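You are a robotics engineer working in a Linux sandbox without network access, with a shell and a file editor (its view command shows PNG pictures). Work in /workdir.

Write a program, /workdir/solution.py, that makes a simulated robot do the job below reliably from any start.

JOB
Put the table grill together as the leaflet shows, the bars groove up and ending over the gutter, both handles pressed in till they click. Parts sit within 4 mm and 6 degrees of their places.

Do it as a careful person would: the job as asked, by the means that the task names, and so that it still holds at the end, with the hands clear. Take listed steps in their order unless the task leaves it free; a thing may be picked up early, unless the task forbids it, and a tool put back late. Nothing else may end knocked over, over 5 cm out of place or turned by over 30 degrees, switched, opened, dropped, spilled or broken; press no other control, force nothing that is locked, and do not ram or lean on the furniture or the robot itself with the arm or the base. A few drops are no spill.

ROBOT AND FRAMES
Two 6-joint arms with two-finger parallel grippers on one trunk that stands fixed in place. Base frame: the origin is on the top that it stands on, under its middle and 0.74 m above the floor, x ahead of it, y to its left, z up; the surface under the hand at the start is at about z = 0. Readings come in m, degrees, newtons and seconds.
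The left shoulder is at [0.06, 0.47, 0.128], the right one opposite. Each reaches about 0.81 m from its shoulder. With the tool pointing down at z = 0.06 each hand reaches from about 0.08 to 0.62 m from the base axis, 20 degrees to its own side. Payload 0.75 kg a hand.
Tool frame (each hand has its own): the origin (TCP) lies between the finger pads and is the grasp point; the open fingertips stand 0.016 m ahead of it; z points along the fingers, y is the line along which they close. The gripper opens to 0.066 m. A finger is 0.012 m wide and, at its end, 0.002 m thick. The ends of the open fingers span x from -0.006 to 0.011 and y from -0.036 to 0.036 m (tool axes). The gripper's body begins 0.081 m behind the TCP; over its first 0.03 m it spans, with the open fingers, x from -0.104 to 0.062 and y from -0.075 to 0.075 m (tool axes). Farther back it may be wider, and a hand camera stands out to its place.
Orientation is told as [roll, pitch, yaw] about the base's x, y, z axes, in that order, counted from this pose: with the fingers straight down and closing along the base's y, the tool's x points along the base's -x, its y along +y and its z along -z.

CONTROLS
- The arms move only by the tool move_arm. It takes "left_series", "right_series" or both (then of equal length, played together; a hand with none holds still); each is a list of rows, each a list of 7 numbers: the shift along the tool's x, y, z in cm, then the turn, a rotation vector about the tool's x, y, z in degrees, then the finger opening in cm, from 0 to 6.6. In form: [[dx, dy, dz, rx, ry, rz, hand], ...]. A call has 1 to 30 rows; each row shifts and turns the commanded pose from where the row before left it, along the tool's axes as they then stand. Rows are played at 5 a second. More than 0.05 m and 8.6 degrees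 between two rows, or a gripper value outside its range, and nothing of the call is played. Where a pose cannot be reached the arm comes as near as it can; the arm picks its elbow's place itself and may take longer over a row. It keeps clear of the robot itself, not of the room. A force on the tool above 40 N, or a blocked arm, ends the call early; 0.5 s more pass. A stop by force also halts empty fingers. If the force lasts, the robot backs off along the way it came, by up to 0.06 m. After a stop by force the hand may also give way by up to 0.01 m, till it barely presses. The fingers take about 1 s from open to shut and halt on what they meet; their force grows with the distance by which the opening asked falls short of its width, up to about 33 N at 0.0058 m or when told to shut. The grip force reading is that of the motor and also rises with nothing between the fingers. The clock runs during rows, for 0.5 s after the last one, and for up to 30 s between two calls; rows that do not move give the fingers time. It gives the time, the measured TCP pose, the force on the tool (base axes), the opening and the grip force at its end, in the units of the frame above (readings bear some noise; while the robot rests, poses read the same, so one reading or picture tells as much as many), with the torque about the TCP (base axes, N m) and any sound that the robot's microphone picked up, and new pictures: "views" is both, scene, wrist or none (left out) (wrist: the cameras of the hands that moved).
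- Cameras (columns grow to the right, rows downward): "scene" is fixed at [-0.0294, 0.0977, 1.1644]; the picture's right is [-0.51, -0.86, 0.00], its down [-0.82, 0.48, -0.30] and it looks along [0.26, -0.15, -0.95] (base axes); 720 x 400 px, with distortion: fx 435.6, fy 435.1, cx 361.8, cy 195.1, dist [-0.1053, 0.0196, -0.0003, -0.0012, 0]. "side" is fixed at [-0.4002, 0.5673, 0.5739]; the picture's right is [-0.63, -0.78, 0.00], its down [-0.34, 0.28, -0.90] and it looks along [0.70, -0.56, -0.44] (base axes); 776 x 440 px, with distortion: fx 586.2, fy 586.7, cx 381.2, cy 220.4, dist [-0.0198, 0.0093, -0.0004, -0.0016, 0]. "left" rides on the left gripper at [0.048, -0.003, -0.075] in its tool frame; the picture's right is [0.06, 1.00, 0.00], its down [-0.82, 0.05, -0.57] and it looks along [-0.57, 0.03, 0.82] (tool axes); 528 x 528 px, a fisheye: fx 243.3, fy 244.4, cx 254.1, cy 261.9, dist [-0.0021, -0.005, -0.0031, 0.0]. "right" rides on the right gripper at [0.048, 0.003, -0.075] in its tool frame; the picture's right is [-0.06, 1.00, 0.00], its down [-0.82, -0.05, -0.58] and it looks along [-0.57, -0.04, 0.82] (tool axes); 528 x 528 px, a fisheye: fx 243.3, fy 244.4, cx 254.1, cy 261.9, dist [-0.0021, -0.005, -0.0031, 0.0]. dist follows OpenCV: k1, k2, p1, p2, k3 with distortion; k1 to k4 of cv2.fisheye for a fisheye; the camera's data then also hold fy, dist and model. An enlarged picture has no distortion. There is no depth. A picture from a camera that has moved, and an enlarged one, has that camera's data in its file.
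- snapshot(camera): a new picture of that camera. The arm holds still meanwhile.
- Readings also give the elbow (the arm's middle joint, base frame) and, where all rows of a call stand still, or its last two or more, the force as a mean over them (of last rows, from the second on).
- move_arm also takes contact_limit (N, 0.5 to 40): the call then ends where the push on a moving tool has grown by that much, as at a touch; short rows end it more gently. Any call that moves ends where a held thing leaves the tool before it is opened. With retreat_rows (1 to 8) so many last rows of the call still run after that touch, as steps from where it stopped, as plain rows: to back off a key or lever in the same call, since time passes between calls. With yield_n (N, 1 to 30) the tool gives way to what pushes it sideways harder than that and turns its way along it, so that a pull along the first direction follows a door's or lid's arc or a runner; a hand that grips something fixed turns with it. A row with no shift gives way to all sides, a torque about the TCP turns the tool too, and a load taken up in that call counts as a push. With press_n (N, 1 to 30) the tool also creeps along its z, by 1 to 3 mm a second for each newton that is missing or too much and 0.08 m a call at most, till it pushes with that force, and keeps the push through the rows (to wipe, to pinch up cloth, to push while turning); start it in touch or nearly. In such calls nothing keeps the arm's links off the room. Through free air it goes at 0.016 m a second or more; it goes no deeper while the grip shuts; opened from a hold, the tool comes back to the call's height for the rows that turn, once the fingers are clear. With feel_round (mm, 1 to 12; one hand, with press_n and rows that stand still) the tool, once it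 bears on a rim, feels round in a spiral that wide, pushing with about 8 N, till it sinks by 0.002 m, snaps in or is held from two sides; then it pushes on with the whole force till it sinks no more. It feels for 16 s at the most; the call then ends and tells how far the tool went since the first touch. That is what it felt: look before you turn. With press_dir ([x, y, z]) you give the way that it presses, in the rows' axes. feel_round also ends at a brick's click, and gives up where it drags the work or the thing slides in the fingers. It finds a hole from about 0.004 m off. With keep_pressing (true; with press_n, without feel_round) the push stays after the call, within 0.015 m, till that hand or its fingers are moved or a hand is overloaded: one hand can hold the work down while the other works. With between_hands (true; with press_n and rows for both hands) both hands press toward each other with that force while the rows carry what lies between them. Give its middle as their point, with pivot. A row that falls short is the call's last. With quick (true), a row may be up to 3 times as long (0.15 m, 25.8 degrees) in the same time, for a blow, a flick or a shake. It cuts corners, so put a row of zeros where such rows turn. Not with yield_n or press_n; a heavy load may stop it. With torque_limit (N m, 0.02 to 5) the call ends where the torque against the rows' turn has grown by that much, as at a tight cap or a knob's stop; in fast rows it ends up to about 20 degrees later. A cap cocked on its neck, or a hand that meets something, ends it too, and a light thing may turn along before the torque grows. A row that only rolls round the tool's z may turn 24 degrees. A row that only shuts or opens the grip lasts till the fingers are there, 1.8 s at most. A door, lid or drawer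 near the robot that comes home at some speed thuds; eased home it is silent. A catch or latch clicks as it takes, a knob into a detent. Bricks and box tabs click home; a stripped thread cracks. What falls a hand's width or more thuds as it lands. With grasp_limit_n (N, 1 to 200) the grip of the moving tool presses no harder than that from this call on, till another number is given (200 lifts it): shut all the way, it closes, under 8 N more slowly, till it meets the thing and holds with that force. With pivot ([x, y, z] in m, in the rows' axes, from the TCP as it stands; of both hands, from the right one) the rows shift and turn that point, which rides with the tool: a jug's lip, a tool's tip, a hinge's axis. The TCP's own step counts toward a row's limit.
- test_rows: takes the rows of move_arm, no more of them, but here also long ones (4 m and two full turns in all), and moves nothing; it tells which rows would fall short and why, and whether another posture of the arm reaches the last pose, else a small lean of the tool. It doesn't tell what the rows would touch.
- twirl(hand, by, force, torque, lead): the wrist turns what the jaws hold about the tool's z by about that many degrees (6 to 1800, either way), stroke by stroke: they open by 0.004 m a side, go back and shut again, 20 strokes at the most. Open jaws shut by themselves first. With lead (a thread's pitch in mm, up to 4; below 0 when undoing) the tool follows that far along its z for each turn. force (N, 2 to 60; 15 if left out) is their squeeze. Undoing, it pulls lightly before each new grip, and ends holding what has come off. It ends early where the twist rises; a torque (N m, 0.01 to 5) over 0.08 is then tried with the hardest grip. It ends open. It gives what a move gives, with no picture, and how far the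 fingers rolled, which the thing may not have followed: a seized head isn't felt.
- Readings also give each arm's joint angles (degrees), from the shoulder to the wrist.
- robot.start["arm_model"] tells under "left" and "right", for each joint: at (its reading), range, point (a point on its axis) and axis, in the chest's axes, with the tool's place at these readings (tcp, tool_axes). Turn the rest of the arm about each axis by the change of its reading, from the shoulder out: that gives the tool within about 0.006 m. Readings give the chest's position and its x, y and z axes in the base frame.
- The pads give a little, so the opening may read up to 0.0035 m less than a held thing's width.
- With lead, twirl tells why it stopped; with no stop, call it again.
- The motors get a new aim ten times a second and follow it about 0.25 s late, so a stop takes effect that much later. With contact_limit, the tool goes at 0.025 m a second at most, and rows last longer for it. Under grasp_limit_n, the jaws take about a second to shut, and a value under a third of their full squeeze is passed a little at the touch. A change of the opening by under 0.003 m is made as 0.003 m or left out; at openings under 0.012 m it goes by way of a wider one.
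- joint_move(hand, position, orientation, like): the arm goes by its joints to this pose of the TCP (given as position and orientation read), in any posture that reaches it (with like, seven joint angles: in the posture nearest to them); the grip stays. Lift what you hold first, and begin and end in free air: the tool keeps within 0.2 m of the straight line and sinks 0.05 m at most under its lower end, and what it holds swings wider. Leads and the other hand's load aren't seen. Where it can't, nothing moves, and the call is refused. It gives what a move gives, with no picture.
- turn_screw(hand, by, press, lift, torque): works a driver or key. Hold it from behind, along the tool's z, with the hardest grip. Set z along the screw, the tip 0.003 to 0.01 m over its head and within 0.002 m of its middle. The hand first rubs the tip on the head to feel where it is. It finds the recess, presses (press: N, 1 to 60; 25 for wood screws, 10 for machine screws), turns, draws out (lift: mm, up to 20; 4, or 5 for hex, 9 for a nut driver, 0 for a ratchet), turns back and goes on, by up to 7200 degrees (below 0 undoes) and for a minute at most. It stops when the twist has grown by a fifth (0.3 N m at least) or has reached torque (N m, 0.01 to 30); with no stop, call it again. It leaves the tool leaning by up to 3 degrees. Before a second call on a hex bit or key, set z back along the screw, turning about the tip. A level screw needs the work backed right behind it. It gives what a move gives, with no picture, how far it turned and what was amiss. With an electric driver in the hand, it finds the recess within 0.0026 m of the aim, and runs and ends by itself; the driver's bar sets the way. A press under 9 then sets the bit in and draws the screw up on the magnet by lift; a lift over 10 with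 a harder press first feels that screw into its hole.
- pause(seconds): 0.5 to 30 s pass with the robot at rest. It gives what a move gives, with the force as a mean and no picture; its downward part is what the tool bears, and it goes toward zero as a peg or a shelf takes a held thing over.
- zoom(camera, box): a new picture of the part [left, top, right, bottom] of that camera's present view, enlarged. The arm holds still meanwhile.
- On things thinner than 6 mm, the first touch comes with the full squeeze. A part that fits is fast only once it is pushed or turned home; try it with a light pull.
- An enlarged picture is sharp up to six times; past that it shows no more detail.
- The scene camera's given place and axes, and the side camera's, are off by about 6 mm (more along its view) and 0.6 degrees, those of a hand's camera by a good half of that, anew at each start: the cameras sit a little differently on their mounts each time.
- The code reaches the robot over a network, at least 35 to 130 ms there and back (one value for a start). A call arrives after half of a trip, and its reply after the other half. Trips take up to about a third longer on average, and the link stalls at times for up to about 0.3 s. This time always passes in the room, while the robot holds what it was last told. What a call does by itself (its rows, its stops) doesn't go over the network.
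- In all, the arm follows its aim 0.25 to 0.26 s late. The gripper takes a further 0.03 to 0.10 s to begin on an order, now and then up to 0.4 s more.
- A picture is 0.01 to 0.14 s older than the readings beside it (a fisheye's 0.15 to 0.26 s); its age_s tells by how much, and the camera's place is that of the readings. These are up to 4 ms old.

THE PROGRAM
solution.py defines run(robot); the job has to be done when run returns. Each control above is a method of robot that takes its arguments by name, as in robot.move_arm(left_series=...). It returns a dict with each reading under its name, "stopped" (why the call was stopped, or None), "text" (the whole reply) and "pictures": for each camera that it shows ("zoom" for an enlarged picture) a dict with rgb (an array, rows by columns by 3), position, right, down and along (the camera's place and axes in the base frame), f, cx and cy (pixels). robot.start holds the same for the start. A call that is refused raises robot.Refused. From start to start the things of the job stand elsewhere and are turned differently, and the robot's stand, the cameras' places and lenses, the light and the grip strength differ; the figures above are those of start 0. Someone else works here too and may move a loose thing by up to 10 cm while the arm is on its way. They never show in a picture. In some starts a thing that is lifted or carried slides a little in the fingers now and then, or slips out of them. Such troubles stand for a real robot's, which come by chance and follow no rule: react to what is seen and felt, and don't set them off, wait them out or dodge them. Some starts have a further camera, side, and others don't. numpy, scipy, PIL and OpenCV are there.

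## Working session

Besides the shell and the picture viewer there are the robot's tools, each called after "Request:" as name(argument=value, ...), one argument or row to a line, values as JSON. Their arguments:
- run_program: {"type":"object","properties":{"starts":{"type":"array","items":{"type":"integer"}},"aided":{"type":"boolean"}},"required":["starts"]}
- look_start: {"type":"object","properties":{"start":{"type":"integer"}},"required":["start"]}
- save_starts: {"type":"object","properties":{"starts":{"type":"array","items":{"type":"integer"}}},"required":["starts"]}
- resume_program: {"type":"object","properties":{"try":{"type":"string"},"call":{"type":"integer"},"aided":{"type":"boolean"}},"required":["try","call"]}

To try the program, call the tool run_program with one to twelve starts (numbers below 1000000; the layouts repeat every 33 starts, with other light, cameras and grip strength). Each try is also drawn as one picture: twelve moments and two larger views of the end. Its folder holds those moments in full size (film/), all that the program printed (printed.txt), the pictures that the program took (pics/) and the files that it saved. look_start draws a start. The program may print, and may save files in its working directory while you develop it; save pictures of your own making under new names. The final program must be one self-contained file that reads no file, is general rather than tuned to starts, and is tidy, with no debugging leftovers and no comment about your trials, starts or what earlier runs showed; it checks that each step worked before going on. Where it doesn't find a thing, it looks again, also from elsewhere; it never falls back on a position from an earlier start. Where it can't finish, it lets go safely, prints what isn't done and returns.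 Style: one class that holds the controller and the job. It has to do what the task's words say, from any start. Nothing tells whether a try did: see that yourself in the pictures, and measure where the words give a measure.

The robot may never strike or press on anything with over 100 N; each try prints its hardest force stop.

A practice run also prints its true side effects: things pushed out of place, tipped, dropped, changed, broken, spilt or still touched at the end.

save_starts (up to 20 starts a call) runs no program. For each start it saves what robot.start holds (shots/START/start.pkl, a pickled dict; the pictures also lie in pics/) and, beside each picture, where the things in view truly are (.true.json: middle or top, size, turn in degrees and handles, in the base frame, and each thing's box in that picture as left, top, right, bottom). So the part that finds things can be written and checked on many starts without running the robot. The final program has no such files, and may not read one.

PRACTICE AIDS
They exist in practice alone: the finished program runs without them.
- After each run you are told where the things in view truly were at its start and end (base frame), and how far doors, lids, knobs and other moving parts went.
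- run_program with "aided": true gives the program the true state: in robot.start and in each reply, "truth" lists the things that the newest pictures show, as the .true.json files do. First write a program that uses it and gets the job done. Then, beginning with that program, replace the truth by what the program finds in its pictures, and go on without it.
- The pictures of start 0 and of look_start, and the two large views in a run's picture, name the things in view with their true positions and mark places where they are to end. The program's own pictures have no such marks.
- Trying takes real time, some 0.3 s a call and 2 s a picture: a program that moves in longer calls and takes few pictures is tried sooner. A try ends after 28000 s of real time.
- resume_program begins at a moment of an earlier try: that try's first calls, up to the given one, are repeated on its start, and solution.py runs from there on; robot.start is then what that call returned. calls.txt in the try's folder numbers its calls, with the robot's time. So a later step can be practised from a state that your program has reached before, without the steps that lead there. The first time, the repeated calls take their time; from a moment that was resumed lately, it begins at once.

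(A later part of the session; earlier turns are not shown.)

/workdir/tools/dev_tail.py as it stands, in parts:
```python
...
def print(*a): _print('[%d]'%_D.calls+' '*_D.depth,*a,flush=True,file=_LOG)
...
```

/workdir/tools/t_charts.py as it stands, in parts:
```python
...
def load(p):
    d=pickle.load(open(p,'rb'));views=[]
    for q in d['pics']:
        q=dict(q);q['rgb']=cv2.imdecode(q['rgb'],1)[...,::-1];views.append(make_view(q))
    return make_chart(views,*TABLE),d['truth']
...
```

Request:
run_program(
  starts=[153,154,156,157,158,159,160,161,162,163,164,165],
)

```text
start 153: the program ran to its end; ended at 2038 s after 1050 calls; force stops 0; side effects: none; picture: runs/046_start153/film.png
truly, at the start (base frame, m): grill firebox middle [0.287, -0.087, 0.051], turned -85.0 degrees; fire brick middle [0.293, -0.297, 0.01], turned 9.0 degrees; fire brick middle [0.32, -0.382, 0.01], turned 0.0 degrees; ember pan middle [0.442, -0.568, 0.01], turned 58.0 degrees; grease cup middle [0.581, -0.373, 0.017], turned -41.0 degrees; grease gutter middle [0.479, -0.29, 0.009], turned 98.0 degrees; notched rail middle [0.431, 0.21, 0.015], turned -91.0 degrees; notched rail middle [0.51, 0.2, 0.02], turned -90.0 degrees; grooved grill bar middle [0.315, 0.295, 0.019], turned -90.0 degrees; grooved grill bar middle [0.315, 0.257, 0.019], turned -90.0 degrees; grooved grill bar middle [0.315, 0.219, 0.019], turned -90.0 degrees; grooved grill bar middle [0.315, 0.181, 0.019], turned -90.0 degrees; grooved grill bar middle [0.315, 0.143, 0.019], turned -90.0 degrees; grooved grill bar middle [0.315, 0.105, 0.019], turned -90.0 degrees; wooden grill handle middle [0.581, -0.277, 0.011], turned 147.0 degrees; wooden grill handle middle [0.625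, 0.194, 0.007], turned -109.0 degrees
truly, at the end (base frame, m): grill firebox middle [0.287, -0.087, 0.051], turned -85.0 degrees; fire brick middle [0.345, -0.083, 0.042], turned -85.0 degrees; fire brick middle [0.275, -0.087, 0.042], turned 95.0 degrees; ember pan middle [0.31, -0.084, 0.062], turned -85.0 degrees; grease cup middle [0.215, -0.19, 0.039], turned -21.0 degrees; grease gutter middle [0.211, -0.093, 0.075], turned -85.0 degrees; notched rail middle [0.364, -0.08, 0.098], turned 95.0 degrees; notched rail middle [0.255, -0.089, 0.093], turned 95.0 degrees; grooved grill bar middle [0.306, -0.142, 0.108], turned 95.0 degrees; grooved grill bar middle [0.303, -0.104, 0.108], turned -85.0 degrees; grooved grill bar middle [0.302, -0.066, 0.108], turned -85.0 degrees; grooved grill bar middle [0.296, -0.028, 0.108], turned -85.0 degrees; grooved grill bar middle [0.294, 0.01, 0.108], turned -85.0 degrees; grooved grill bar middle [0.309, -0.179, 0.108], turned 95.0 degrees; wooden grill handle middle [0.298, 0.048, 0.104], turned -85.0 degrees; wooden grill handle middle [0.321, -0.219, 0.104], turned 95.0 degrees
lower rail: the rail has slipped out of the fingers
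lower rail: the fingers did not close on the rail as they should
lower rail: the rail has slipped out of the fingers
bar 5: the bar has slipped out of the fingers
bar 6: the bar does not go down
The grill is put together.

start 154: the program ran to its end; ended at 1767 s after 909 calls; force stops 0; side effects: none; picture: runs/046_start154/film.png
truly, at the start (base frame, m): grill firebox middle [0.299, -0.095, 0.051], turned -91.0 degrees; fire brick middle [0.318, -0.311, 0.01], turned 2.0 degrees; fire brick middle [0.332, -0.384, 0.01], turned 2.0 degrees; ember pan middle [0.387, -0.563, 0.01], turned -89.0 degrees; grease cup middle [0.503, -0.23, 0.017], turned 59.0 degrees; grease gutter middle [0.583, -0.358, 0.009], turned -10.0 degrees; notched rail middle [0.46, 0.2, 0.02], turned -90.0 degrees; notched rail middle [0.51, 0.2, 0.02], turned -90.0 degrees; grooved grill bar middle [0.231, 0.395, 0.009], turned 135.0 degrees; grooved grill bar middle [0.627, 0.251, 0.009], turned -35.0 degrees; grooved grill bar middle [0.315, 0.219, 0.019], turned -90.0 degrees; grooved grill bar middle [0.315, 0.181, 0.019], turned -90.0 degrees; grooved grill bar middle [0.315, 0.143, 0.019], turned -90.0 degrees; grooved grill bar middle [0.315, 0.105, 0.019], turned -90.0 degrees; wooden grill handle middle [0.563, 0.08, 0.007], turned 146.0 degrees; wooden grill handle middle [0.597, -0.04, 0.018], turned -39.0 degrees
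truly, at the end (base frame, m): grill firebox middle [0.3, -0.095, 0.051], turned -91.0 degrees; fire brick middle [0.357, -0.097, 0.042], turned -91.0 degrees; fire brick middle [0.287, -0.094, 0.042], turned 89.0 degrees; ember pan middle [0.322, -0.093, 0.062], turned -91.0 degrees; grease cup middle [0.217, -0.189, 0.039], turned -49.0 degrees; grease gutter middle [0.223, -0.093, 0.075], turned 89.0 degrees; notched rail middle [0.268, -0.094, 0.093], turned -91.0 degrees; notched rail middle [0.378, -0.097, 0.098], turned -91.0 degrees; grooved grill bar middle [0.312, -0.19, 0.108], turned -91.0 degrees; grooved grill bar middle [0.313, -0.152, 0.108], turned -91.0 degrees; grooved grill bar middle [0.316, -0.076, 0.108], turned 89.0 degrees; grooved grill bar middle [0.317, -0.038, 0.108], turned 89.0 degrees; grooved grill bar middle [0.316, 0.0, 0.108], turned -91.0 degrees; grooved grill bar middle [0.313, -0.114, 0.108], turned -91.0 degrees; wooden grill handle middle [0.325, 0.039, 0.104], turned 89.0 degrees; wooden grill handle middle [0.319, -0.229, 0.104], turned -91.0 degrees
bar 5: the bar has slipped out of the fingers
bar 5: the bar had to be pushed free
bar 5: the bar had to be pushed free
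bar 5: the bar had to be pushed free
The grill is put together.

start 156: the program ran to its end; ended at 1489 s after 812 calls; force stops 0; side effects: none; picture: runs/046_start156/film.png
truly, at the start (base frame, m): grill firebox middle [0.287, -0.051, 0.051], turned -89.0 degrees; fire brick middle [0.383, -0.261, 0.01], turned -2.0 degrees; fire brick middle [0.263, -0.357, 0.01], turned -5.0 degrees; ember pan middle [0.324, -0.512, 0.01], turned 161.0 degrees; grease cup middle [0.504, -0.147, 0.017], turned 109.0 degrees; grease gutter middle [0.549, -0.297, 0.009], turned 88.0 degrees; notched rail middle [0.46, 0.25, 0.02], turned -90.0 degrees; notched rail middle [0.509, 0.265, 0.02], turned -90.0 degrees; grooved grill bar middle [0.281, 0.459, 0.009], turned 109.0 degrees; grooved grill bar middle [0.315, 0.307, 0.019], turned -90.0 degrees; grooved grill bar middle [0.315, 0.269, 0.019], turned -90.0 degrees; grooved grill bar middle [0.315, 0.231, 0.019], turned -90.0 degrees; grooved grill bar middle [0.315, 0.193, 0.019], turned -90.0 degrees; grooved grill bar middle [0.315, 0.155, 0.019], turned -90.0 degrees; wooden grill handle middle [0.511, 0.082, 0.007], turned 149.0 degrees; wooden grill handle middle [0.58, 0.159, 0.007], turned 163.0 degrees
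truly, at the end (base frame, m): grill firebox middle [0.287, -0.05, 0.051], turned -89.0 degrees; fire brick middle [0.275, -0.05, 0.042], turned 91.0 degrees; fire brick middle [0.345, -0.05, 0.042], turned 91.0 degrees; ember pan middle [0.309, -0.049, 0.062], turned 91.0 degrees; grease cup middle [0.208, -0.148, 0.039], turned 173.0 degrees; grease gutter middle [0.211, -0.052, 0.075], turned 91.0 degrees; notched rail middle [0.255, -0.051, 0.093], turned 91.0 degrees; notched rail middle [0.365, -0.049, 0.098], turned -89.0 degrees; grooved grill bar middle [0.299, 0.045, 0.108], turned 91.0 degrees; grooved grill bar middle [0.305, -0.145, 0.108], turned 91.0 degrees; grooved grill bar middle [0.305, -0.107, 0.108], turned 91.0 degrees; grooved grill bar middle [0.304, -0.069, 0.108], turned 91.0 degrees; grooved grill bar middle [0.301, 0.007, 0.108], turned 91.0 degrees; grooved grill bar middle [0.3, -0.031, 0.108], turned -89.0 degrees; wooden grill handle middle [0.307, 0.084, 0.104], turned 91.0 degrees; wooden grill handle middle [0.313, -0.184, 0.104], turned 92.0 degrees
The grill is put together.

start 157: the program ran to its end; ended at 1374 s after 742 calls; force stops 0; side effects: none; picture: runs/046_start157/film.png
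truly, at the start (base frame, m): grill firebox middle [0.285, 0.103, 0.051], turned 98.0 degrees; fire brick middle [0.32, -0.1, 0.01], turned 0.0 degrees; fire brick middle [0.282, -0.181, 0.01], turned 4.0 degrees; ember pan middle [0.289, -0.339, 0.01], turned -13.0 degrees; grease cup middle [0.439, -0.187, 0.017], turned -132.0 degrees; grease gutter middle [0.571, -0.242, 0.009], turned 69.0 degrees; notched rail middle [0.46, 0.4, 0.02], turned -90.0 degrees; notched rail middle [0.51, 0.4, 0.02], turned -90.0 degrees; grooved grill bar middle [0.315, 0.495, 0.019], turned -90.0 degrees; grooved grill bar middle [0.315, 0.457, 0.019], turned -90.0 degrees; grooved grill bar middle [0.315, 0.419, 0.019], turned -90.0 degrees; grooved grill bar middle [0.254, 0.583, 0.009], turned -108.0 degrees; grooved grill bar middle [0.315, 0.343, 0.019], turned -90.0 degrees; grooved grill bar middle [0.315, 0.305, 0.019], turned -90.0 degrees; wooden grill handle middle [0.564, 0.227, 0.007], turned -178.0 degrees; wooden grill handle middle [0.519, -0.058, 0.007], turned 62.0 degrees
truly, at the end (base frame, m): grill firebox middle [0.285, 0.103, 0.051], turned 98.0 degrees; fire brick middle [0.229, 0.096, 0.042], turned -82.0 degrees; fire brick middle [0.298, 0.103, 0.042], turned -82.0 degrees; ember pan middle [0.262, 0.101, 0.062], turned -82.0 degrees; grease cup middle [0.352, 0.209, 0.039], turned 131.0 degrees; grease gutter middle [0.362, 0.115, 0.075], turned 98.0 degrees; notched rail middle [0.318, 0.107, 0.093], turned -82.0 degrees; notched rail middle [0.208, 0.092, 0.098], turned 98.0 degrees; grooved grill bar middle [0.279, 0.044, 0.108], turned 98.0 degrees; grooved grill bar middle [0.273, 0.081, 0.108], turned -82.0 degrees; grooved grill bar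 middle [0.268, 0.119, 0.108], turned -82.0 degrees; grooved grill bar middle [0.285, 0.006, 0.108], turned 98.0 degrees; grooved grill bar middle [0.264, 0.157, 0.108], turned 98.0 degrees; grooved grill bar middle [0.26, 0.195, 0.108], turned 98.0 degrees; wooden grill handle middle [0.244, 0.232, 0.104], turned 98.0 degrees; wooden grill handle middle [0.282, -0.033, 0.104], turned -82.0 degrees
handle 2: the handle has slipped out of the fingers
The grill is put together.

start 158: the program ran to its end; ended at 1321 s after 714 calls; force stops 0; side effects: none; picture: runs/046_start158/film.png
truly, at the start (base frame, m): grill firebox middle [0.265, -0.064, 0.051], turned 163.0 degrees; fire brick middle [0.261, -0.277, 0.01], turned 4.0 degrees; fire brick middle [0.386, -0.363, 0.01], turned -7.0 degrees; ember pan middle [0.429, -0.565, 0.01], turned -140.0 degrees; grease cup middle [0.422, -0.274, 0.017], turned -32.0 degrees; grease gutter middle [0.56, -0.32, 0.009], turned -89.0 degrees; notched rail middle [0.44, 0.218, 0.015], turned -90.0 degrees; notched rail middle [0.561, 0.211, 0.015], turned -104.0 degrees; grooved grill bar middle [0.261, 0.295, 0.019], turned 90.0 degrees; grooved grill bar middle [0.315, 0.257, 0.019], turned -90.0 degrees; grooved grill bar middle [0.381, 0.437, 0.009], turned 120.0 degrees; grooved grill bar middle [0.315, 0.181, 0.019], turned -90.0 degrees; grooved grill bar middle [0.315, 0.143, 0.019], turned -90.0 degrees; grooved grill bar middle [0.315, 0.105, 0.019], turned -90.0 degrees; wooden grill handle middle [0.525, -0.057, 0.04], turned -90.0 degrees; wooden grill handle middle [0.508, 0.026, 0.007], turned -93.0 degrees
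truly, at the end (base frame, m): grill firebox middle [0.267, -0.06, 0.051], turned 163.0 degrees; fire brick middle [0.25, -0.115, 0.042], turned -17.0 degrees; fire brick middle [0.269, -0.048, 0.042], turned 163.0 degrees; ember pan middle [0.26, -0.081, 0.062], turned -17.0 degrees; grease cup middle [0.198, 0.046, 0.039], turned 42.0 degrees; grease gutter middle [0.289, 0.012, 0.075], turned -17.0 degrees; notched rail middle [0.276, -0.029, 0.093], turned -17.0 degrees; notched rail middle [0.244, -0.134, 0.098], turned -17.0 degrees; grooved grill bar middle [0.171, -0.047, 0.108], turned 163.0 degrees; grooved grill bar middle [0.208, -0.057, 0.108], turned 163.0 degrees; grooved grill bar middle [0.353, -0.103, 0.108], turned 163.0 degrees; grooved grill bar middle [0.317, -0.092, 0.108], turned -17.0 degrees; grooved grill bar middle [0.281, -0.08, 0.108], turned 163.0 degrees; grooved grill bar middle [0.245, -0.068, 0.108], turned -17.0 degrees; wooden grill handle middle [0.388, -0.121, 0.104], turned 163.0 degrees; wooden grill handle middle [0.132, -0.043, 0.104], turned 164.0 degrees
gutter: the gutter does not sit right
The grill is put together.

start 159: the program ran to its end; ended at 1490 s after 795 calls; force stops 0; side effects: none; picture: runs/046_start159/film.png
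truly, at the start (base frame, m): grill firebox middle [0.213, 0.047, 0.051], turned -76.0 degrees; fire brick middle [0.448, -0.112, 0.01], turned 102.0 degrees; fire brick middle [0.202, -0.184, 0.01], turned -9.0 degrees; ember pan middle [0.296, -0.356, 0.01], turned -171.0 degrees; grease cup middle [0.404, 0.033, 0.017], turned 80.0 degrees; grease gutter middle [0.546, -0.154, 0.009], turned -89.0 degrees; notched rail middle [0.46, 0.4, 0.02], turned -90.0 degrees; notched rail middle [0.51, 0.4, 0.02], turned -90.0 degrees; grooved grill bar middle [0.288, 0.584, 0.007], turned 56.0 degrees; grooved grill bar middle [0.315, 0.457, 0.019], turned -90.0 degrees; grooved grill bar middle [0.315, 0.419, 0.019], turned -90.0 degrees; grooved grill bar middle [0.315, 0.381, 0.019], turned -90.0 degrees; grooved grill bar middle [0.315, 0.343, 0.019], turned -90.0 degrees; grooved grill bar middle [0.315, 0.305, 0.019], turned -90.0 degrees; wooden grill handle middle [0.424, 0.167, 0.007], turned 151.0 degrees; wooden grill handle middle [0.559, 0.315, 0.009], turned 179.0 degrees
truly, at the end (base frame, m): grill firebox middle [0.212, 0.045, 0.051], turned -76.0 degrees; fire brick middle [0.199, 0.043, 0.042], turned -76.0 degrees; fire brick middle [0.267, 0.058, 0.042], turned -76.0 degrees; ember pan middle [0.235, 0.05, 0.062], turned -76.0 degrees; grease cup middle [0.156, -0.067, 0.039], turned 4.0 degrees; grease gutter middle [0.136, 0.027, 0.075], turned -76.0 degrees; notched rail middle [0.18, 0.038, 0.093], turned 104.0 degrees; notched rail middle [0.287, 0.066, 0.098], turned 104.0 degrees; grooved grill bar middle [0.247, -0.043, 0.108], turned -75.0 degrees; grooved grill bar middle [0.239, -0.006, 0.108], turned 105.0 degrees; grooved grill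 bar middle [0.23, 0.031, 0.108], turned 105.0 degrees; grooved grill bar middle [0.21, 0.105, 0.108], turned -75.0 degrees; grooved grill bar middle [0.203, 0.142, 0.108], turned -75.0 degrees; grooved grill bar middle [0.22, 0.068, 0.108], turned 105.0 degrees; wooden grill handle middle [0.2, 0.181, 0.104], turned 104.0 degrees; wooden grill handle middle [0.266, -0.079, 0.104], turned 104.0 degrees
gutter: the gutter has slipped out of the fingers
bar 6: the fingers land on something
The grill is put together.

start 160: the program ran to its end; ended at 1334 s after 695 calls; force stops 0; side effects: none; picture: runs/046_start160/film.png
truly, at the start (base frame, m): grill firebox middle [0.309, 0.046, 0.051], turned -95.0 degrees; fire brick middle [0.255, -0.17, 0.01], turned -4.0 degrees; fire brick middle [0.321, -0.257, 0.01], turned 179.0 degrees; ember pan middle [0.327, -0.409, 0.01], turned -141.0 degrees; grease cup middle [0.549, -0.247, 0.017], turned -164.0 degrees; grease gutter middle [0.47, -0.155, 0.009], turned -94.0 degrees; notched rail middle [0.46, 0.35, 0.02], turned -90.0 degrees; notched rail middle [0.51, 0.35, 0.02], turned -90.0 degrees; grooved grill bar middle [0.315, 0.445, 0.019], turned -90.0 degrees; grooved grill bar middle [0.375, 0.54, 0.009], turned 113.0 degrees; grooved grill bar middle [0.315, 0.369, 0.019], turned -90.0 degrees; grooved grill bar middle [0.315, 0.331, 0.019], turned -90.0 degrees; grooved grill bar middle [0.315, 0.293, 0.019], turned -90.0 degrees; grooved grill bar middle [0.315, 0.255, 0.019], turned -90.0 degrees; wooden grill handle middle [0.572, 0.207, 0.007], turned 37.0 degrees; wooden grill handle middle [0.494, 0.022, 0.026], turned 32.0 degrees
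truly, at the end (base frame, m): grill firebox middle [0.309, 0.046, 0.051], turned -95.0 degrees; fire brick middle [0.366, 0.041, 0.042], turned 85.0 degrees; fire brick middle [0.297, 0.047, 0.042], turned -95.0 degrees; ember pan middle [0.331, 0.045, 0.062], turned 85.0 degrees; grease cup middle [0.22, -0.042, 0.039], turned -154.0 degrees; grease gutter middle [0.233, 0.053, 0.075], turned 85.0 degrees; notched rail middle [0.386, 0.039, 0.098], turned -95.0 degrees; notched rail middle [0.276, 0.049, 0.093], turned 85.0 degrees; grooved grill bar middle [0.331, 0.139, 0.108], turned -95.0 degrees; grooved grill bar middle [0.328, 0.101, 0.108], turned 85.0 degrees; grooved grill bar middle [0.321, 0.026, 0.108], turned 85.0 degrees; grooved grill bar middle [0.326, 0.064, 0.108], turned 85.0 degrees; grooved grill bar middle [0.318, -0.012, 0.108], turned 85.0 degrees; grooved grill bar middle [0.315, -0.05, 0.108], turned 85.0 degrees; wooden grill handle middle [0.343, 0.178, 0.104], turned 86.0 degrees; wooden grill handle middle [0.32, -0.089, 0.104], turned 85.0 degrees
gutter: the gutter does not sit right
The grill is put together.

start 161: the program ran to its end; ended at 1426 s after 749 calls; force stops 0; side effects: none; picture: runs/046_start161/film.png
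truly, at the start (base frame, m): grill firebox middle [0.235, -0.052, 0.051], turned -95.0 degrees; fire brick middle [0.222, -0.258, 0.01], turned 0.0 degrees; fire brick middle [0.229, -0.328, 0.01], turned -2.0 degrees; ember pan middle [0.283, -0.512, 0.01], turned 132.0 degrees; grease cup middle [0.488, -0.377, 0.017], turned -28.0 degrees; grease gutter middle [0.429, -0.333, 0.009], turned -90.0 degrees; notched rail middle [0.41, 0.25, 0.02], turned -90.0 degrees; notched rail middle [0.496, 0.262, 0.015], turned -89.0 degrees; grooved grill bar middle [0.234, 0.384, 0.007], turned 90.0 degrees; grooved grill bar middle [0.265, 0.307, 0.019], turned -90.0 degrees; grooved grill bar middle [0.265, 0.269, 0.019], turned -90.0 degrees; grooved grill bar middle [0.265, 0.231, 0.019], turned -90.0 degrees; grooved grill bar middle [0.265, 0.193, 0.019], turned -90.0 degrees; grooved grill bar middle [0.265, 0.155, 0.019], turned -90.0 degrees; wooden grill handle middle [0.519, 0.048, 0.007], turned -166.0 degrees; wooden grill handle middle [0.452, -0.125, 0.007], turned 6.0 degrees
truly, at the end (base frame, m): grill firebox middle [0.235, -0.052, 0.051], turned -95.0 degrees; fire brick middle [0.292, -0.058, 0.042], turned 85.0 degrees; fire brick middle [0.223, -0.05, 0.042], turned -95.0 degrees; ember pan middle [0.257, -0.053, 0.062], turned -96.0 degrees; grease cup middle [0.146, -0.14, 0.039], turned -2.0 degrees; grease gutter middle [0.16, -0.045, 0.075], turned -95.0 degrees; notched rail middle [0.203, -0.05, 0.093], turned 85.0 degrees; notched rail middle [0.312, -0.058, 0.098], turned -95.0 degrees; grooved grill bar middle [0.241, -0.148, 0.108], turned -94.0 degrees; grooved grill bar middle [0.259, 0.041, 0.108], turned -94.0 degrees; grooved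 grill bar middle [0.255, 0.003, 0.108], turned 86.0 degrees; grooved grill bar middle [0.252, -0.034, 0.108], turned 86.0 degrees; grooved grill bar middle [0.246, -0.072, 0.108], turned 86.0 degrees; grooved grill bar middle [0.245, -0.11, 0.108], turned -94.0 degrees; wooden grill handle middle [0.245, -0.187, 0.104], turned 85.0 degrees; wooden grill handle middle [0.27, 0.08, 0.104], turned -95.0 degrees
The grill is put together.

start 162: the program ran to its end; ended at 1736 s after 903 calls; force stops 0; side effects: none; picture: runs/046_start162/film.png
truly, at the start (base frame, m): grill firebox middle [0.293, 0.114, 0.051], turned 5.0 degrees; fire brick middle [0.249, -0.069, 0.01], turned -5.0 degrees; fire brick middle [0.321, -0.175, 0.01], turned -3.0 degrees; ember pan middle [0.203, -0.297, 0.01], turned 166.0 degrees; grease cup middle [0.48, -0.311, 0.017], turned -104.0 degrees; grease gutter middle [0.544, -0.196, 0.009], turned -152.0 degrees; notched rail middle [0.46, 0.4, 0.02], turned -90.0 degrees; notched rail middle [0.51, 0.4, 0.02], turned -90.0 degrees; grooved grill bar middle [0.361, 0.573, 0.009], turned 92.0 degrees; grooved grill bar middle [0.315, 0.457, 0.019], turned -90.0 degrees; grooved grill bar middle [0.315, 0.419, 0.019], turned -90.0 degrees; grooved grill bar middle [0.315, 0.381, 0.019], turned -90.0 degrees; grooved grill bar middle [0.315, 0.343, 0.019], turned -90.0 degrees; grooved grill bar middle [0.6, 0.422, 0.009], turned -4.0 degrees; wooden grill handle middle [0.582, -0.054, 0.012], turned -153.0 degrees; wooden grill handle middle [0.585, 0.162, 0.02], turned -1.0 degrees
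truly, at the end (base frame, m): grill firebox middle [0.293, 0.114, 0.051], turned 5.0 degrees; fire brick middle [0.294, 0.102, 0.042], turned -175.0 degrees; fire brick middle [0.289, 0.171, 0.042], turned -175.0 degrees; ember pan middle [0.292, 0.137, 0.062], turned 5.0 degrees; grease cup middle [0.396, 0.041, 0.039], turned 42.0 degrees; grease gutter middle [0.299, 0.038, 0.075], turned -175.0 degrees; notched rail middle [0.296, 0.081, 0.093], turned -175.0 degrees; notched rail middle [0.286, 0.191, 0.098], turned -175.0 degrees; grooved grill bar middle [0.197, 0.12, 0.108], turned 5.0 degrees; grooved grill bar middle [0.386, 0.138, 0.108], turned -175.0 degrees; grooved grill bar middle [0.348, 0.133, 0.108], turned 5.0 degrees; grooved grill bar middle [0.31, 0.13, 0.108], turned 5.0 degrees; grooved grill bar middle [0.273, 0.126, 0.108], turned 5.0 degrees; grooved grill bar middle [0.235, 0.123, 0.108], turned -175.0 degrees; wooden grill handle middle [0.157, 0.125, 0.104], turned -175.0 degrees; wooden grill handle middle [0.424, 0.148, 0.104], turned -175.0 degrees
bar 1: the bar has slipped out of the fingers
bar 1: the bar has slipped out of the fingers
bar 2: the bar has slipped out of the fingers
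handle 2: the handle has slipped out of the fingers
The grill is put together.

start 163: the program ran to its end; ended at 1259 s after 695 calls; force stops 0; side effects: none; picture: runs/046_start163/film.png
truly, at the start (base frame, m): grill firebox middle [0.212, 0.014, 0.051], turned 6.0 degrees; fire brick middle [0.27, -0.15, 0.01], turned 0.0 degrees; fire brick middle [0.16, -0.234, 0.01], turned -175.0 degrees; ember pan middle [0.376, -0.35, 0.01], turned 2.0 degrees; grease cup middle [0.365, -0.257, 0.017], turned -112.0 degrees; grease gutter middle [0.461, -0.153, 0.009], turned 90.0 degrees; notched rail middle [0.41, 0.35, 0.02], turned -90.0 degrees; notched rail middle [0.508, 0.319, 0.015], turned -95.0 degrees; grooved grill bar middle [0.265, 0.445, 0.019], turned -90.0 degrees; grooved grill bar middle [0.309, 0.524, 0.009], turned -103.0 degrees; grooved grill bar middle [0.265, 0.369, 0.019], turned -90.0 degrees; grooved grill bar middle [0.265, 0.331, 0.019], turned -90.0 degrees; grooved grill bar middle [0.265, 0.293, 0.019], turned -90.0 degrees; grooved grill bar middle [0.265, 0.255, 0.019], turned -90.0 degrees; wooden grill handle middle [0.55, 0.106, 0.017], turned -2.0 degrees; wooden grill handle middle [0.52, -0.093, 0.007], turned 177.0 degrees
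truly, at the end (base frame, m): grill firebox middle [0.212, 0.015, 0.051], turned 6.0 degrees; fire brick middle [0.215, 0.002, 0.042], turned 6.0 degrees; fire brick middle [0.206, 0.072, 0.042], turned -174.0 degrees; ember pan middle [0.21, 0.038, 0.062], turned 5.0 degrees; grease cup middle [0.316, -0.057, 0.039], turned 177.0 degrees; grease gutter middle [0.22, -0.061, 0.075], turned 6.0 degrees; notched rail middle [0.216, -0.018, 0.093], turned -174.0 degrees; notched rail middle [0.206, 0.092, 0.098], turned -174.0 degrees; grooved grill bar middle [0.155, 0.025, 0.108], turned -174.0 degrees; grooved grill bar middle [0.117, 0.019, 0.108], turned 6.0 degrees; grooved grill bar middle [0.306, 0.038, 0.108], turned 6.0 degrees; grooved grill bar middle [0.269, 0.034, 0.108], turned -174.0 degrees; grooved grill bar middle [0.231, 0.031, 0.108], turned -174.0 degrees; grooved grill bar middle [0.193, 0.028, 0.108], turned -174.0 degrees; wooden grill handle middle [0.077, 0.024, 0.104], turned 5.0 degrees; wooden grill handle middle [0.344, 0.05, 0.104], turned 6.0 degrees
handle 1: no place to see the handle from
The grill is put together.

start 164: the program ran to its end; ended at 2111 s after 1066 calls; force stops 0; side effects: none; picture: runs/046_start164/film.png
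truly, at the start (base frame, m): grill firebox middle [0.24, -0.143, 0.051], turned 5.0 degrees; fire brick middle [0.313, -0.314, 0.01], turned -2.0 degrees; fire brick middle [0.357, -0.421, 0.01], turned -4.0 degrees; ember pan middle [0.286, -0.539, 0.01], turned -4.0 degrees; grease cup middle [0.458, -0.339, 0.017], turned -5.0 degrees; grease gutter middle [0.522, -0.335, 0.009], turned -90.0 degrees; notched rail middle [0.46, 0.2, 0.02], turned -90.0 degrees; notched rail middle [0.55, 0.203, 0.015], turned -91.0 degrees; grooved grill bar middle [0.315, 0.295, 0.019], turned -90.0 degrees; grooved grill bar middle [0.218, 0.355, 0.009], turned 100.0 degrees; grooved grill bar middle [0.315, 0.219, 0.019], turned -90.0 degrees; grooved grill bar middle [0.315, 0.181, 0.019], turned -90.0 degrees; grooved grill bar middle [0.315, 0.143, 0.019], turned -90.0 degrees; grooved grill bar middle [0.315, 0.105, 0.019], turned -90.0 degrees; wooden grill handle middle [0.521, 0.006, 0.007], turned -124.0 degrees; wooden grill handle middle [0.584, -0.318, 0.007], turned -5.0 degrees
truly, at the end (base frame, m): grill firebox middle [0.236, -0.164, 0.051], turned -2.0 degrees; fire brick middle [0.237, -0.107, 0.042], turned 178.0 degrees; fire brick middle [0.236, -0.177, 0.042], turned -2.0 degrees; ember pan middle [0.237, -0.14, 0.062], turned 178.0 degrees; grease cup middle [0.329, -0.249, 0.039], turned -175.0 degrees; grease gutter middle [0.235, -0.241, 0.075], turned -2.0 degrees; notched rail middle [0.236, -0.196, 0.093], turned -2.0 degrees; notched rail middle [0.238, -0.087, 0.098], turned -2.0 degrees; grooved grill bar middle [0.18, -0.148, 0.108], turned -1.0 degrees; grooved grill bar middle [0.142, -0.144, 0.108], turned 179.0 degrees; grooved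 grill bar middle [0.294, -0.153, 0.108], turned -1.0 degrees; grooved grill bar middle [0.256, -0.151, 0.108], turned -1.0 degrees; grooved grill bar middle [0.218, -0.149, 0.108], turned 179.0 degrees; grooved grill bar middle [0.332, -0.155, 0.108], turned 179.0 degrees; wooden grill handle middle [0.103, -0.137, 0.104], turned 178.0 degrees; wooden grill handle middle [0.371, -0.146, 0.104], turned 178.0 degrees
grease cup: the cup has slipped out of the fingers
lower rail: the rail has slipped out of the fingers
lower rail: no free way
bar 3: the fingers land on something
bar 3: the firebox is not where it was
handle 1: the grill has been disturbed
bar 1: the bar does not sit right
The grill is put together.

start 165: the program ran to its end; ended at 1809 s after 906 calls; force stops 0; side effects: none; picture: runs/046_start165/film.png
truly, at the start (base frame, m): grill firebox middle [0.232, -0.052, 0.051], turned 10.0 degrees; fire brick middle [0.289, -0.236, 0.01], turned -3.0 degrees; fire brick middle [0.167, -0.317, 0.01], turned 0.0 degrees; ember pan middle [0.338, -0.515, 0.01], turned -50.0 degrees; grease cup middle [0.438, -0.044, 0.017], turned 95.0 degrees; grease gutter middle [0.557, -0.311, 0.009], turned -108.0 degrees; notched rail middle [0.46, 0.25, 0.02], turned -90.0 degrees; notched rail middle [0.546, 0.283, 0.015], turned -74.0 degrees; grooved grill bar middle [0.438, 0.437, 0.009], turned -89.0 degrees; grooved grill bar middle [0.315, 0.307, 0.019], turned -90.0 degrees; grooved grill bar middle [0.315, 0.269, 0.019], turned -90.0 degrees; grooved grill bar middle [0.315, 0.231, 0.019], turned -90.0 degrees; grooved grill bar middle [0.315, 0.193, 0.019], turned -90.0 degrees; grooved grill bar middle [0.315, 0.155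, 0.019], turned -90.0 degrees; wooden grill handle middle [0.522, 0.06, 0.007], turned 81.0 degrees; wooden grill handle middle [0.584, -0.125, 0.011], turned -119.0 degrees
truly, at the end (base frame, m): grill firebox middle [0.232, -0.052, 0.051], turned 10.0 degrees; fire brick middle [0.234, -0.065, 0.042], turned -171.0 degrees; fire brick middle [0.221, 0.005, 0.042], turned -170.0 degrees; ember pan middle [0.229, -0.028, 0.062], turned 10.0 degrees; grease cup middle [0.34, -0.115, 0.039], turned 90.0 degrees; grease gutter middle [0.244, -0.126, 0.075], turned -170.0 degrees; notched rail middle [0.237, -0.084, 0.093], turned -170.0 degrees; notched rail middle [0.218, 0.025, 0.098], turned -171.0 degrees; grooved grill bar middle [0.135, -0.055, 0.108], turned -170.0 degrees; grooved grill bar middle [0.323, -0.022, 0.108], turned -170.0 degrees; grooved grill bar middle [0.285, -0.027, 0.108], turned 10.0 degrees; grooved grill bar middle [0.248, -0.035, 0.108], turned -170.0 degrees; grooved grill bar middle [0.21, -0.042, 0.108], turned -170.0 degrees; grooved grill bar middle [0.173, -0.047, 0.108], turned 10.0 degrees; wooden grill handle middle [0.36, -0.007, 0.104], turned 9.0 degrees; wooden grill handle middle [0.096, -0.051, 0.104], turned -170.0 degrees
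brick 1: the brick has slipped out of the fingers
ember pan: the pan has shifted in the fingers
ember pan: the pan has shifted in the fingers
ember pan: out of reach
ember pan: stopped in row 3 (left hand): the arm was blocked; the commanded pose is now the measured one
bar 4: the bar has slipped out of the fingers
The grill is put together.
```

```bash
cd /workdir; cat tools/ends.py; python3 tools/ends.py <<'EOF'
153 | 287 -87 -85 | 345 -83 275 -87 310 -84 215 -190 211 -93 364 -80 255 -89 306 -142 303 -104 302 -66 296 -28 294 10 309 -179 298 48 321 -219
154 | 300 -95 -91 | 357 -97 287 -94 322 -93 217 -189 223 -93 268 -94 378 -97 312 -190 313 -152 316 -76 317 -38 316 0 313 -114 325 39 319 -229
156 | 287 -50 -89 | 275 -50 345 -50 309 -49 208 -148 211 -52 255 -51 365 -49 299 45 305 -145 305 -107 304 -69 301 7 300 -31 307 84 313 -184
157 | 285 103 98 | 229 96 298 103 262 101 352 209 362 115 318 107 208 92 279 44 273 81 268 119 285 6 264 157 260 195 244 232 282 -33
158 | 267 -60 163 | 250 -115 269 -48 260 -81 198 46 289 12 276 -29 244 -134 171 -47 208 -57 353 -103 317 -92 281 -80 245 -68 388 -121 132 -43
159 | 212 45 -76 | 199 43 267 58 235 50 156 -67 136 27 180 38 287 66 247 -43 239 -6 230 31 210 105 203 142 220 68 200 181 266 -79
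160 | 309 46 -95 | 366 41 297 47 331 45 220 -42 233 53 386 39 276 49 331 139 328 101 321 26 326 64 318 -12 315 -50 343 178 320 -89
161 | 235 -52 -95 | 292 -58 223 -50 257 -53 146 -140 160 -45 203 -50 312 -58 241 -148 259 41 255 3 252 -34 246 -72 245 -110 245 -187 270 80
162 | 293 114 5 | 294 102 289 171 292 137 396 41 299 38 296 81 286 191 197 120 386 138 348 133 310 130 273 126 235 123 157 125 424 148
163 | 212 15 6 | 215 2 206 72 210 38 316 -57 220 -61 216 -18 206 92 155 25 117 19 306 38 269 34 231 31 193 28 77 24 344 50
164 | 236 -164 -2 | 237 -107 236 -177 237 -140 329 -249 235 -241 236 -196 238 -87 180 -148 142 -144 294 -153 256 -151 218 -149 332 -155 103 -137 371 -146
165 | 232 -52 10 | 234 -65 221 5 229 -28 340 -115 244 -126 237 -84 218 25 135 -55 323 -22 285 -27 248 -35 210 -42 173 -47 360 -7 96 -51
EOF
for d in runs/046_start*; do echo "$d: thud $(grep -c -i thud $d/calls.txt) snap $(grep -c -i snap $d/calls.txt)"; done; head -5 runs/046_start164/calls.txt; ls runs/046_start164 | head
```

```text
"""Checks end positions typed from a reply. Line: start | fb x y yaw | x y of brick,brick,pan,cup,gutter,rail,rail,6 bars,2 handles (mm)"""
import sys,numpy as np
S=[[(0,-35.5),(0,35.5)]]*2+[[(0,0)],[(96,-104)],[(0,-99.5)]]+[[(0,55),(0,-55)]]*2+[[(x,-8) for x in(-95,-57,-19,19,57,95)]]*6+[[(-134,0),(134,0)]]*2
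N='brick brick pan cup gutter rail rail bar bar bar bar bar bar handle handle'.split()
for line in sys.stdin:
    v=[float(x) for x in line.replace('|',' ').split()]
    if not v: continue
    P=np.array(v[4:]).reshape(-1,2);assert len(P)==15,(v[0],len(P))
    def offs(yaw):
        a=np.radians(yaw);R=np.array([[np.cos(a),-np.sin(a)],[np.sin(a),np.cos(a)]]);o=np.array(v[1:3])+22.7*R[:,1]
        return np.array([min(((p-o)@R-s for s in np.array(ss)),key=np.linalg.norm) for p,ss in zip(P,S)])
    d=min((offs(v[3]+e) for e in np.arange(-.5,.51,.1)),key=lambda d:(d[[5,6,13,14]]**2).sum()+(d[7:13,0]**2).sum())
    n=np.linalg.norm(d,axis=1);print(int(v[0]),'worst %.1f'%n.max(),' '.join('%s(%.1f,%.1f)'%(N[i],*d[i]) for i in range(15) if n[i]>2.2))
153 worst 2.2 
154 worst 2.6 pan(-2.5,-0.8)
156 worst 2.1 
157 worst 3.1 bar(-0.4,-3.1)
158 worst 1.8 
159 worst 3.0 bar(-1.0,-2.8) bar(-1.6,-1.6)
160 worst 1.2 
161 worst 1.9 
162 worst 1.5 
163 worst 2.0 
164 worst 2.6 bar(0.4,2.2) bar(0.6,-2.5)
165 worst 1.9 
runs/046_start153: thud 0 snap 197
runs/046_start154: thud 0 snap 179
runs/046_start156: thud 0 snap 162
runs/046_start157: thud 0 snap 153
runs/046_start158: thud 0 snap 145
runs/046_start159: thud 0 snap 162
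runs/046_start160: thud 0 snap 145
runs/046_start161: thud 0 snap 158
runs/046_start162: thud 0 snap 186
runs/046_start163: thud 0 snap 148
runs/046_start164: thud 0 snap 216
runs/046_start165: thud 0 snap 182
1 4.8 s move_arm
2 9.6 s move_arm
3 13.8 s move_arm
4 18.0 s move_arm
5 18.1 s snapshot
calls.txt
film
film.png
pics
printed.txt
solution.py
```

View /workdir/runs/046_start164/film.png

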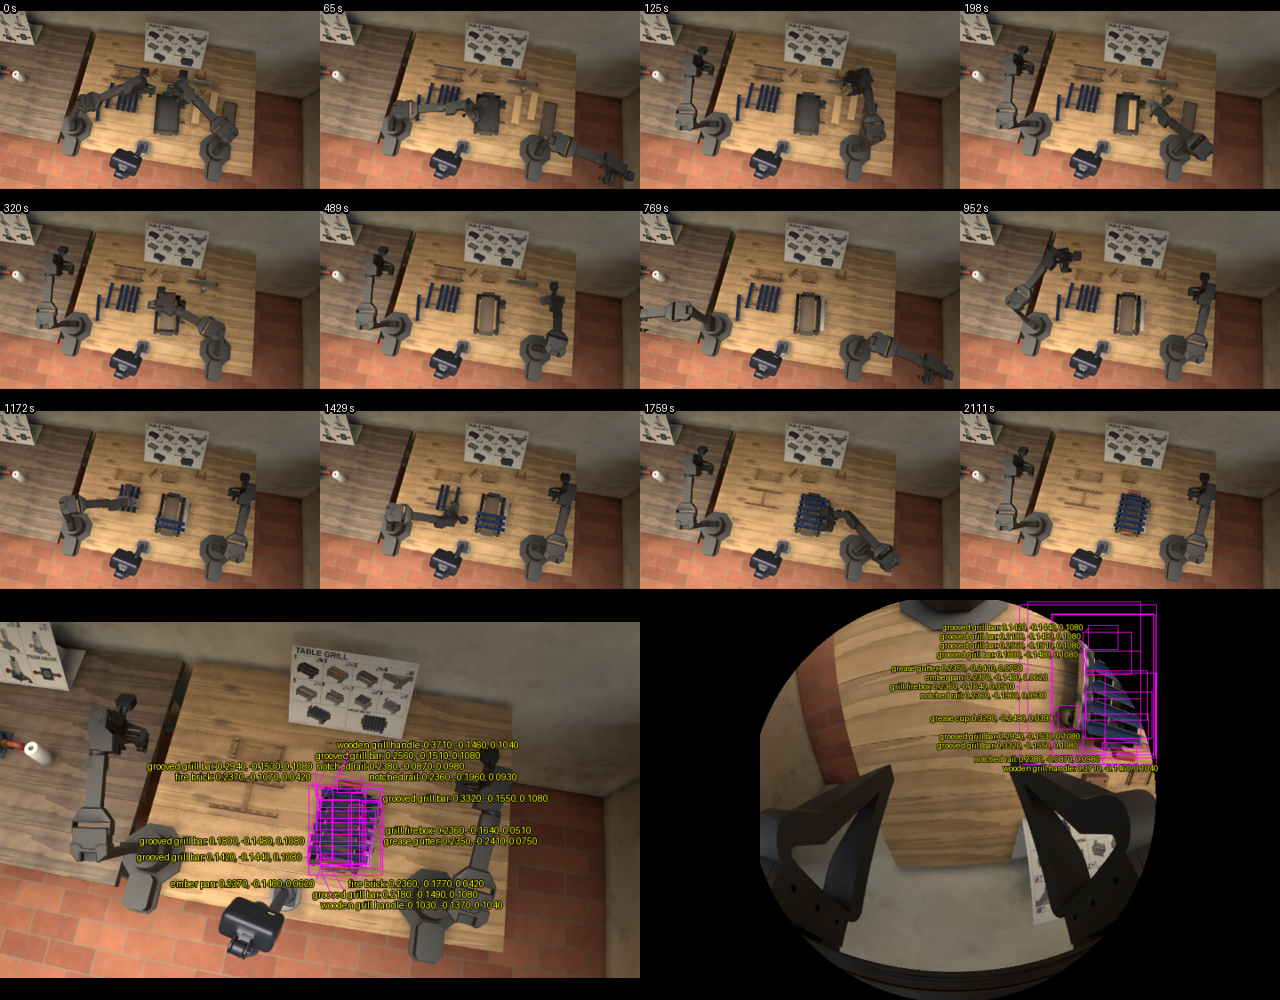

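```bash
cd /workdir && cat runs/046_start164/printed.txt; ls runs/046_start164/film; ls runs/046_start164/pics | wc -l; ls runs/046_start164/pics | grep scene | grep png | tr '\n' ' ' | head -c 3000; echo; awk '$2>1080 && $2<1330' runs/046_start164/calls.txt | tr '\n' ';' | head -c 5000
```

```text
grease cup: the cup has slipped out of the fingers
lower rail: the rail has slipped out of the fingers
lower rail: no free way
bar 3: the fingers land on something
bar 3: the firebox is not where it was
handle 1: the grill has been disturbed
bar 1: the bar does not sit right
The grill is put together.
00_0s.png
01_65s.png
02_125s.png
03_198s.png
04_320s.png
05_489s.png
06_769s.png
07_952s.png
08_1172s.png
09_1429s.png
10_1759s.png
11_2111s.png
642
000_scene.png 007_scene.png 244_scene.png 425_scene.png 678_scene.png 
529 1080.5 s move_arm;530 1081.4 s move_arm;531 1082.2 s move_arm;532 1083.0 s move_arm;533 1084.8 s move_arm;534 1085.6 s move_arm;535 1086.8 s move_arm;536 1089.6 s move_arm;537 1089.7 s snapshot;538 1089.9 s snapshot;539 1090.0 s zoom;540 1094.5 s move_arm;541 1098.4 s move_arm;542 1099.8 s move_arm;543 1099.9 s snapshot;544 1103.3 s move_arm;545 1103.5 s snapshot;546 1103.6 s zoom;547 1108.2 s move_arm;548 1112.3 s move_arm;549 1116.3 s move_arm;550 1116.4 s snapshot;551 1116.5 s zoom;552 1118.7 s move_arm;553 1118.9 s snapshot;554 1121.0 s move_arm;555 1127.3 s move_arm;556 1127.4 s snapshot;557 1129.6 s move_arm;558 1131.4 s move_arm;559 1133.0 s move_arm;560 1133.9 s move_arm;561 1136.3 s move_arm;562 1138.9 s move_arm;563 1141.7 s move_arm;564 1146.4 s move_arm;565 1150.4 s move_arm;566 1154.7 s move_arm;567 1154.8 s snapshot;568 1158.3 s move_arm;569 1158.4 s snapshot;570 1158.6 s zoom;571 1162.7 s move_arm;572 1167.5 s move_arm;573 1167.6 s snapshot;574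 1169.5 s move_arm;575 1170.3 s move_arm;576 1172.5 s move_arm;577 1173.9 s move_arm;578 1176.5 s move_arm;579 1182.1 s move_arm;580 1187.0 s move_arm;581 1188.5 s move_arm;582 1188.5 s snapshot;583 1188.7 s zoom;584 1188.8 s snapshot;585 1192.4 s move_arm;586 1192.5 s snapshot;587 1195.5 s move_arm;588 1195.6 s snapshot;589 1198.5 s move_arm;590 1203.2 s move_arm;591 1208.2 s move_arm;592 1213.0 s move_arm;593 1214.4 s move_arm;594 1216.2 s move_arm;595 1218.0 s move_arm;596 1219.8 s move_arm;597 1221.6 s move_arm;598 1223.4 s move_arm;599 1225.2 s move_arm;600 1227.0 s move_arm;601 1228.8 s move_arm;602 1230.4 s move_arm;603 1231.2 s move_arm;604 1233.2 s move_arm;605 1236.0 s move_arm;606 1240.7 s move_arm;607 1245.1 s move_arm;608 1246.5 s move_arm;609 1246.6 s snapshot;610 1250.1 s move_arm;611 1253.5 s move_arm;612 1257.5 s move_arm;613 1257.7 s snapshot;614 1261.1 s move_arm;615 1266.6 s move_arm;616 1266.7 s snapshot;617 1271.5 s move_arm;618 1275.6 s move_arm;619 1275.7 s snapshot;620 1280.2 s move_arm;621 1284.4 s move_arm;622 1288.6 s move_arm;623 1288.7 s snapshot;624 1288.8 s zoom;625 1288.9 s zoom;626 1289.0 s zoom;627 1289.1 s zoom;628 1289.2 s zoom;629 1289.3 s zoom;630 1289.4 s zoom;631 1289.5 s zoom;632 1289.7 s zoom;633 1309.1 s move_arm;634 1315.0 s move_arm;635 1315.0 s snapshot;636 1318.0 s move_arm;637 1318.1 s snapshot;638 1323.3 s move_arm;639 1327.7 s move_arm;
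```

```bash
cd /workdir && ls runs/046_start164/pics | awk -F_ '$1>=480 && $1<=640' | grep -v json | tr '\n' ' '; python3 - <<'EOF'
import cv2,numpy as np
ims=[]
for f in ['07_952s','08_1172s','09_1429s']:
    im=cv2.imread(f'runs/046_start164/film/{f}.png');print(im.shape)
    c=im[110:340,150:560]; c=cv2.resize(c,None,fx=1.5,fy=1.5,interpolation=cv2.INTER_CUBIC);cv2.putText(c,f,(5,20),0,.6,(0,255,255),2);ims.append(c)
cv2.imwrite('/tmp/f164.png',np.vstack(ims))
EOF
```

```text
492_left.png 493_right.png 505_left.png 506_right.png 510_left.png 516_right.png 519_left.png 520_zoom.png 522_left.png 523_zoom.png 527_left.png 538_right.png 539_zoom.png 540_left.png 555_left.png 556_right.png 557_zoom.png 561_left.png 563_left.png 564_zoom.png 569_left.png 577_right.png 578_zoom.png 579_left.png 589_left.png 590_right.png 591_zoom.png 595_left.png 597_left.png 598_zoom.png 603_right.png 604_zoom.png 606_right.png 609_right.png 620_left.png 622_left.png 623_zoom.png 626_left.png 636_right.png 637_zoom.png 638_left.png 640_right.png (400, 640, 3)
(400, 640, 3)
(400, 640, 3)
```

View /tmp/f164.png

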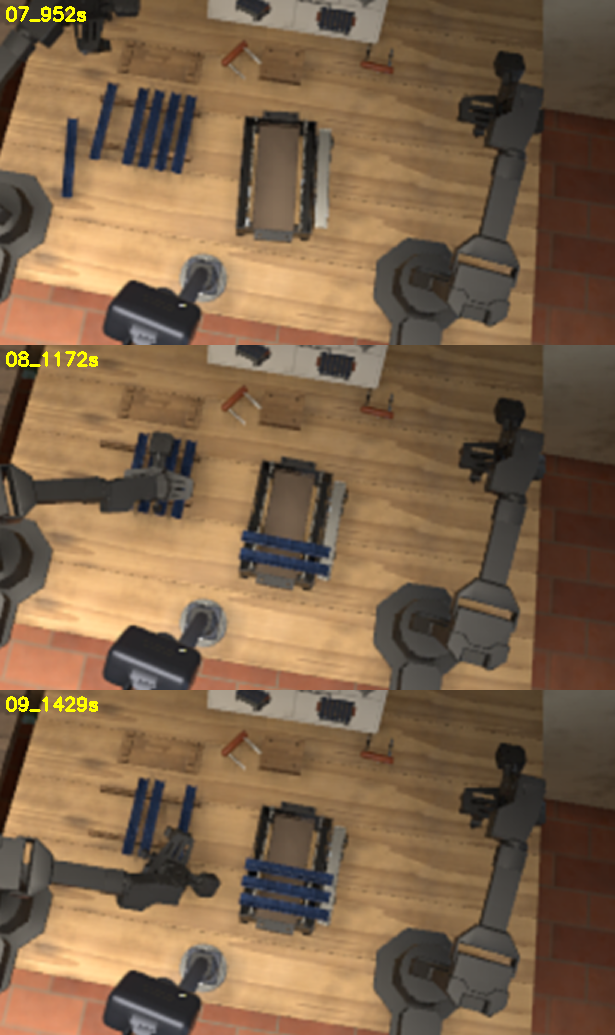

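```bash
cd /workdir && python3 - <<'EOF'
import cv2,numpy as np,json
d='runs/046_start164/pics/'
ims=[]
for f in ['538_right','540_left','555_left','556_right','561_left','563_left','569_left','577_right','579_left','589_left','590_right','595_left']:
    im=cv2.imread(d+f+'.png');j=json.load(open(d+f+'.json'))
    print(f,np.round(j['position'],3),np.round(j['along'],2),np.round(j['down'],2))
    c=cv2.resize(im,(400,400),interpolation=cv2.INTER_AREA);cv2.putText(c,f,(5,20),0,.6,(0,255,255),2);ims.append(c)
cv2.imwrite('/tmp/g164.png',np.vstack([np.hstack(ims[i:i+4]) for i in(0,4,8)]))
EOF
ls -la runs/046_start164/pics/555_left.png; python3 - <<'EOF'
import json;print(json.load(open('/workdir/runs/046_start164/pics/555_left.json')))
EOF
```

```text
538_right [ 0.269 -0.302  0.163] [-0.35  0.89  0.28] [ 0.56 -0.03  0.82]
540_left [ 0.133 -0.047  0.211] [ 0.12 -0.78 -0.62] [ 0.08 -0.61  0.79]
555_left [ 0.133 -0.042  0.218] [ 0.13 -0.82 -0.55] [ 0.06 -0.55  0.83]
556_right [ 0.268 -0.301  0.162] [-0.36  0.89  0.28] [ 0.56 -0.03  0.83]
561_left [0.252 0.212 0.162] [ 0.24  0.11 -0.96] [-0.44 -0.87 -0.21]
563_left [0.243 0.368 0.211] [ 0.55 -0.47 -0.69] [ 0.62 -0.32  0.72]
569_left [0.43  0.296 0.135] [-0.82  0.   -0.57] [-0.57 -0.07  0.82]
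577_right [ 0.265 -0.348  0.181] [ 0.18  0.98 -0.06] [ 0.97 -0.16  0.19]
579_left [ 0.172 -0.048  0.208] [ 0.13 -0.76 -0.64] [ 0.08 -0.63  0.77]
589_left [ 0.172 -0.037  0.231] [ 0.12 -0.83 -0.55] [ 0.09 -0.54  0.84]
590_right [ 0.265 -0.348  0.18 ] [ 0.17  0.98 -0.06] [ 0.97 -0.16  0.19]
595_left [0.323 0.128 0.19 ] [ 0.07 -0.52 -0.85] [ 0.2  -0.83  0.52]
-rw-r--r-- 1 agent agent 366184 Jan  1  1970 runs/046_start164/pics/555_left.png
{'position': [0.1333, -0.0421, 0.2176], 'right': [0.9895, 0.1435, 0.0188], 'down': [0.0635, -0.5469, 0.8347], 'along': [0.1301, -0.8248, -0.5503], 'f': 243.3, 'cx': 254.1, 'cy': 261.9, 'fy': 244.4, 'dist': [-0.0021, -0.005, -0.0031, 0.0], 'model': 'fisheye', 'age_s': 0.231}
```

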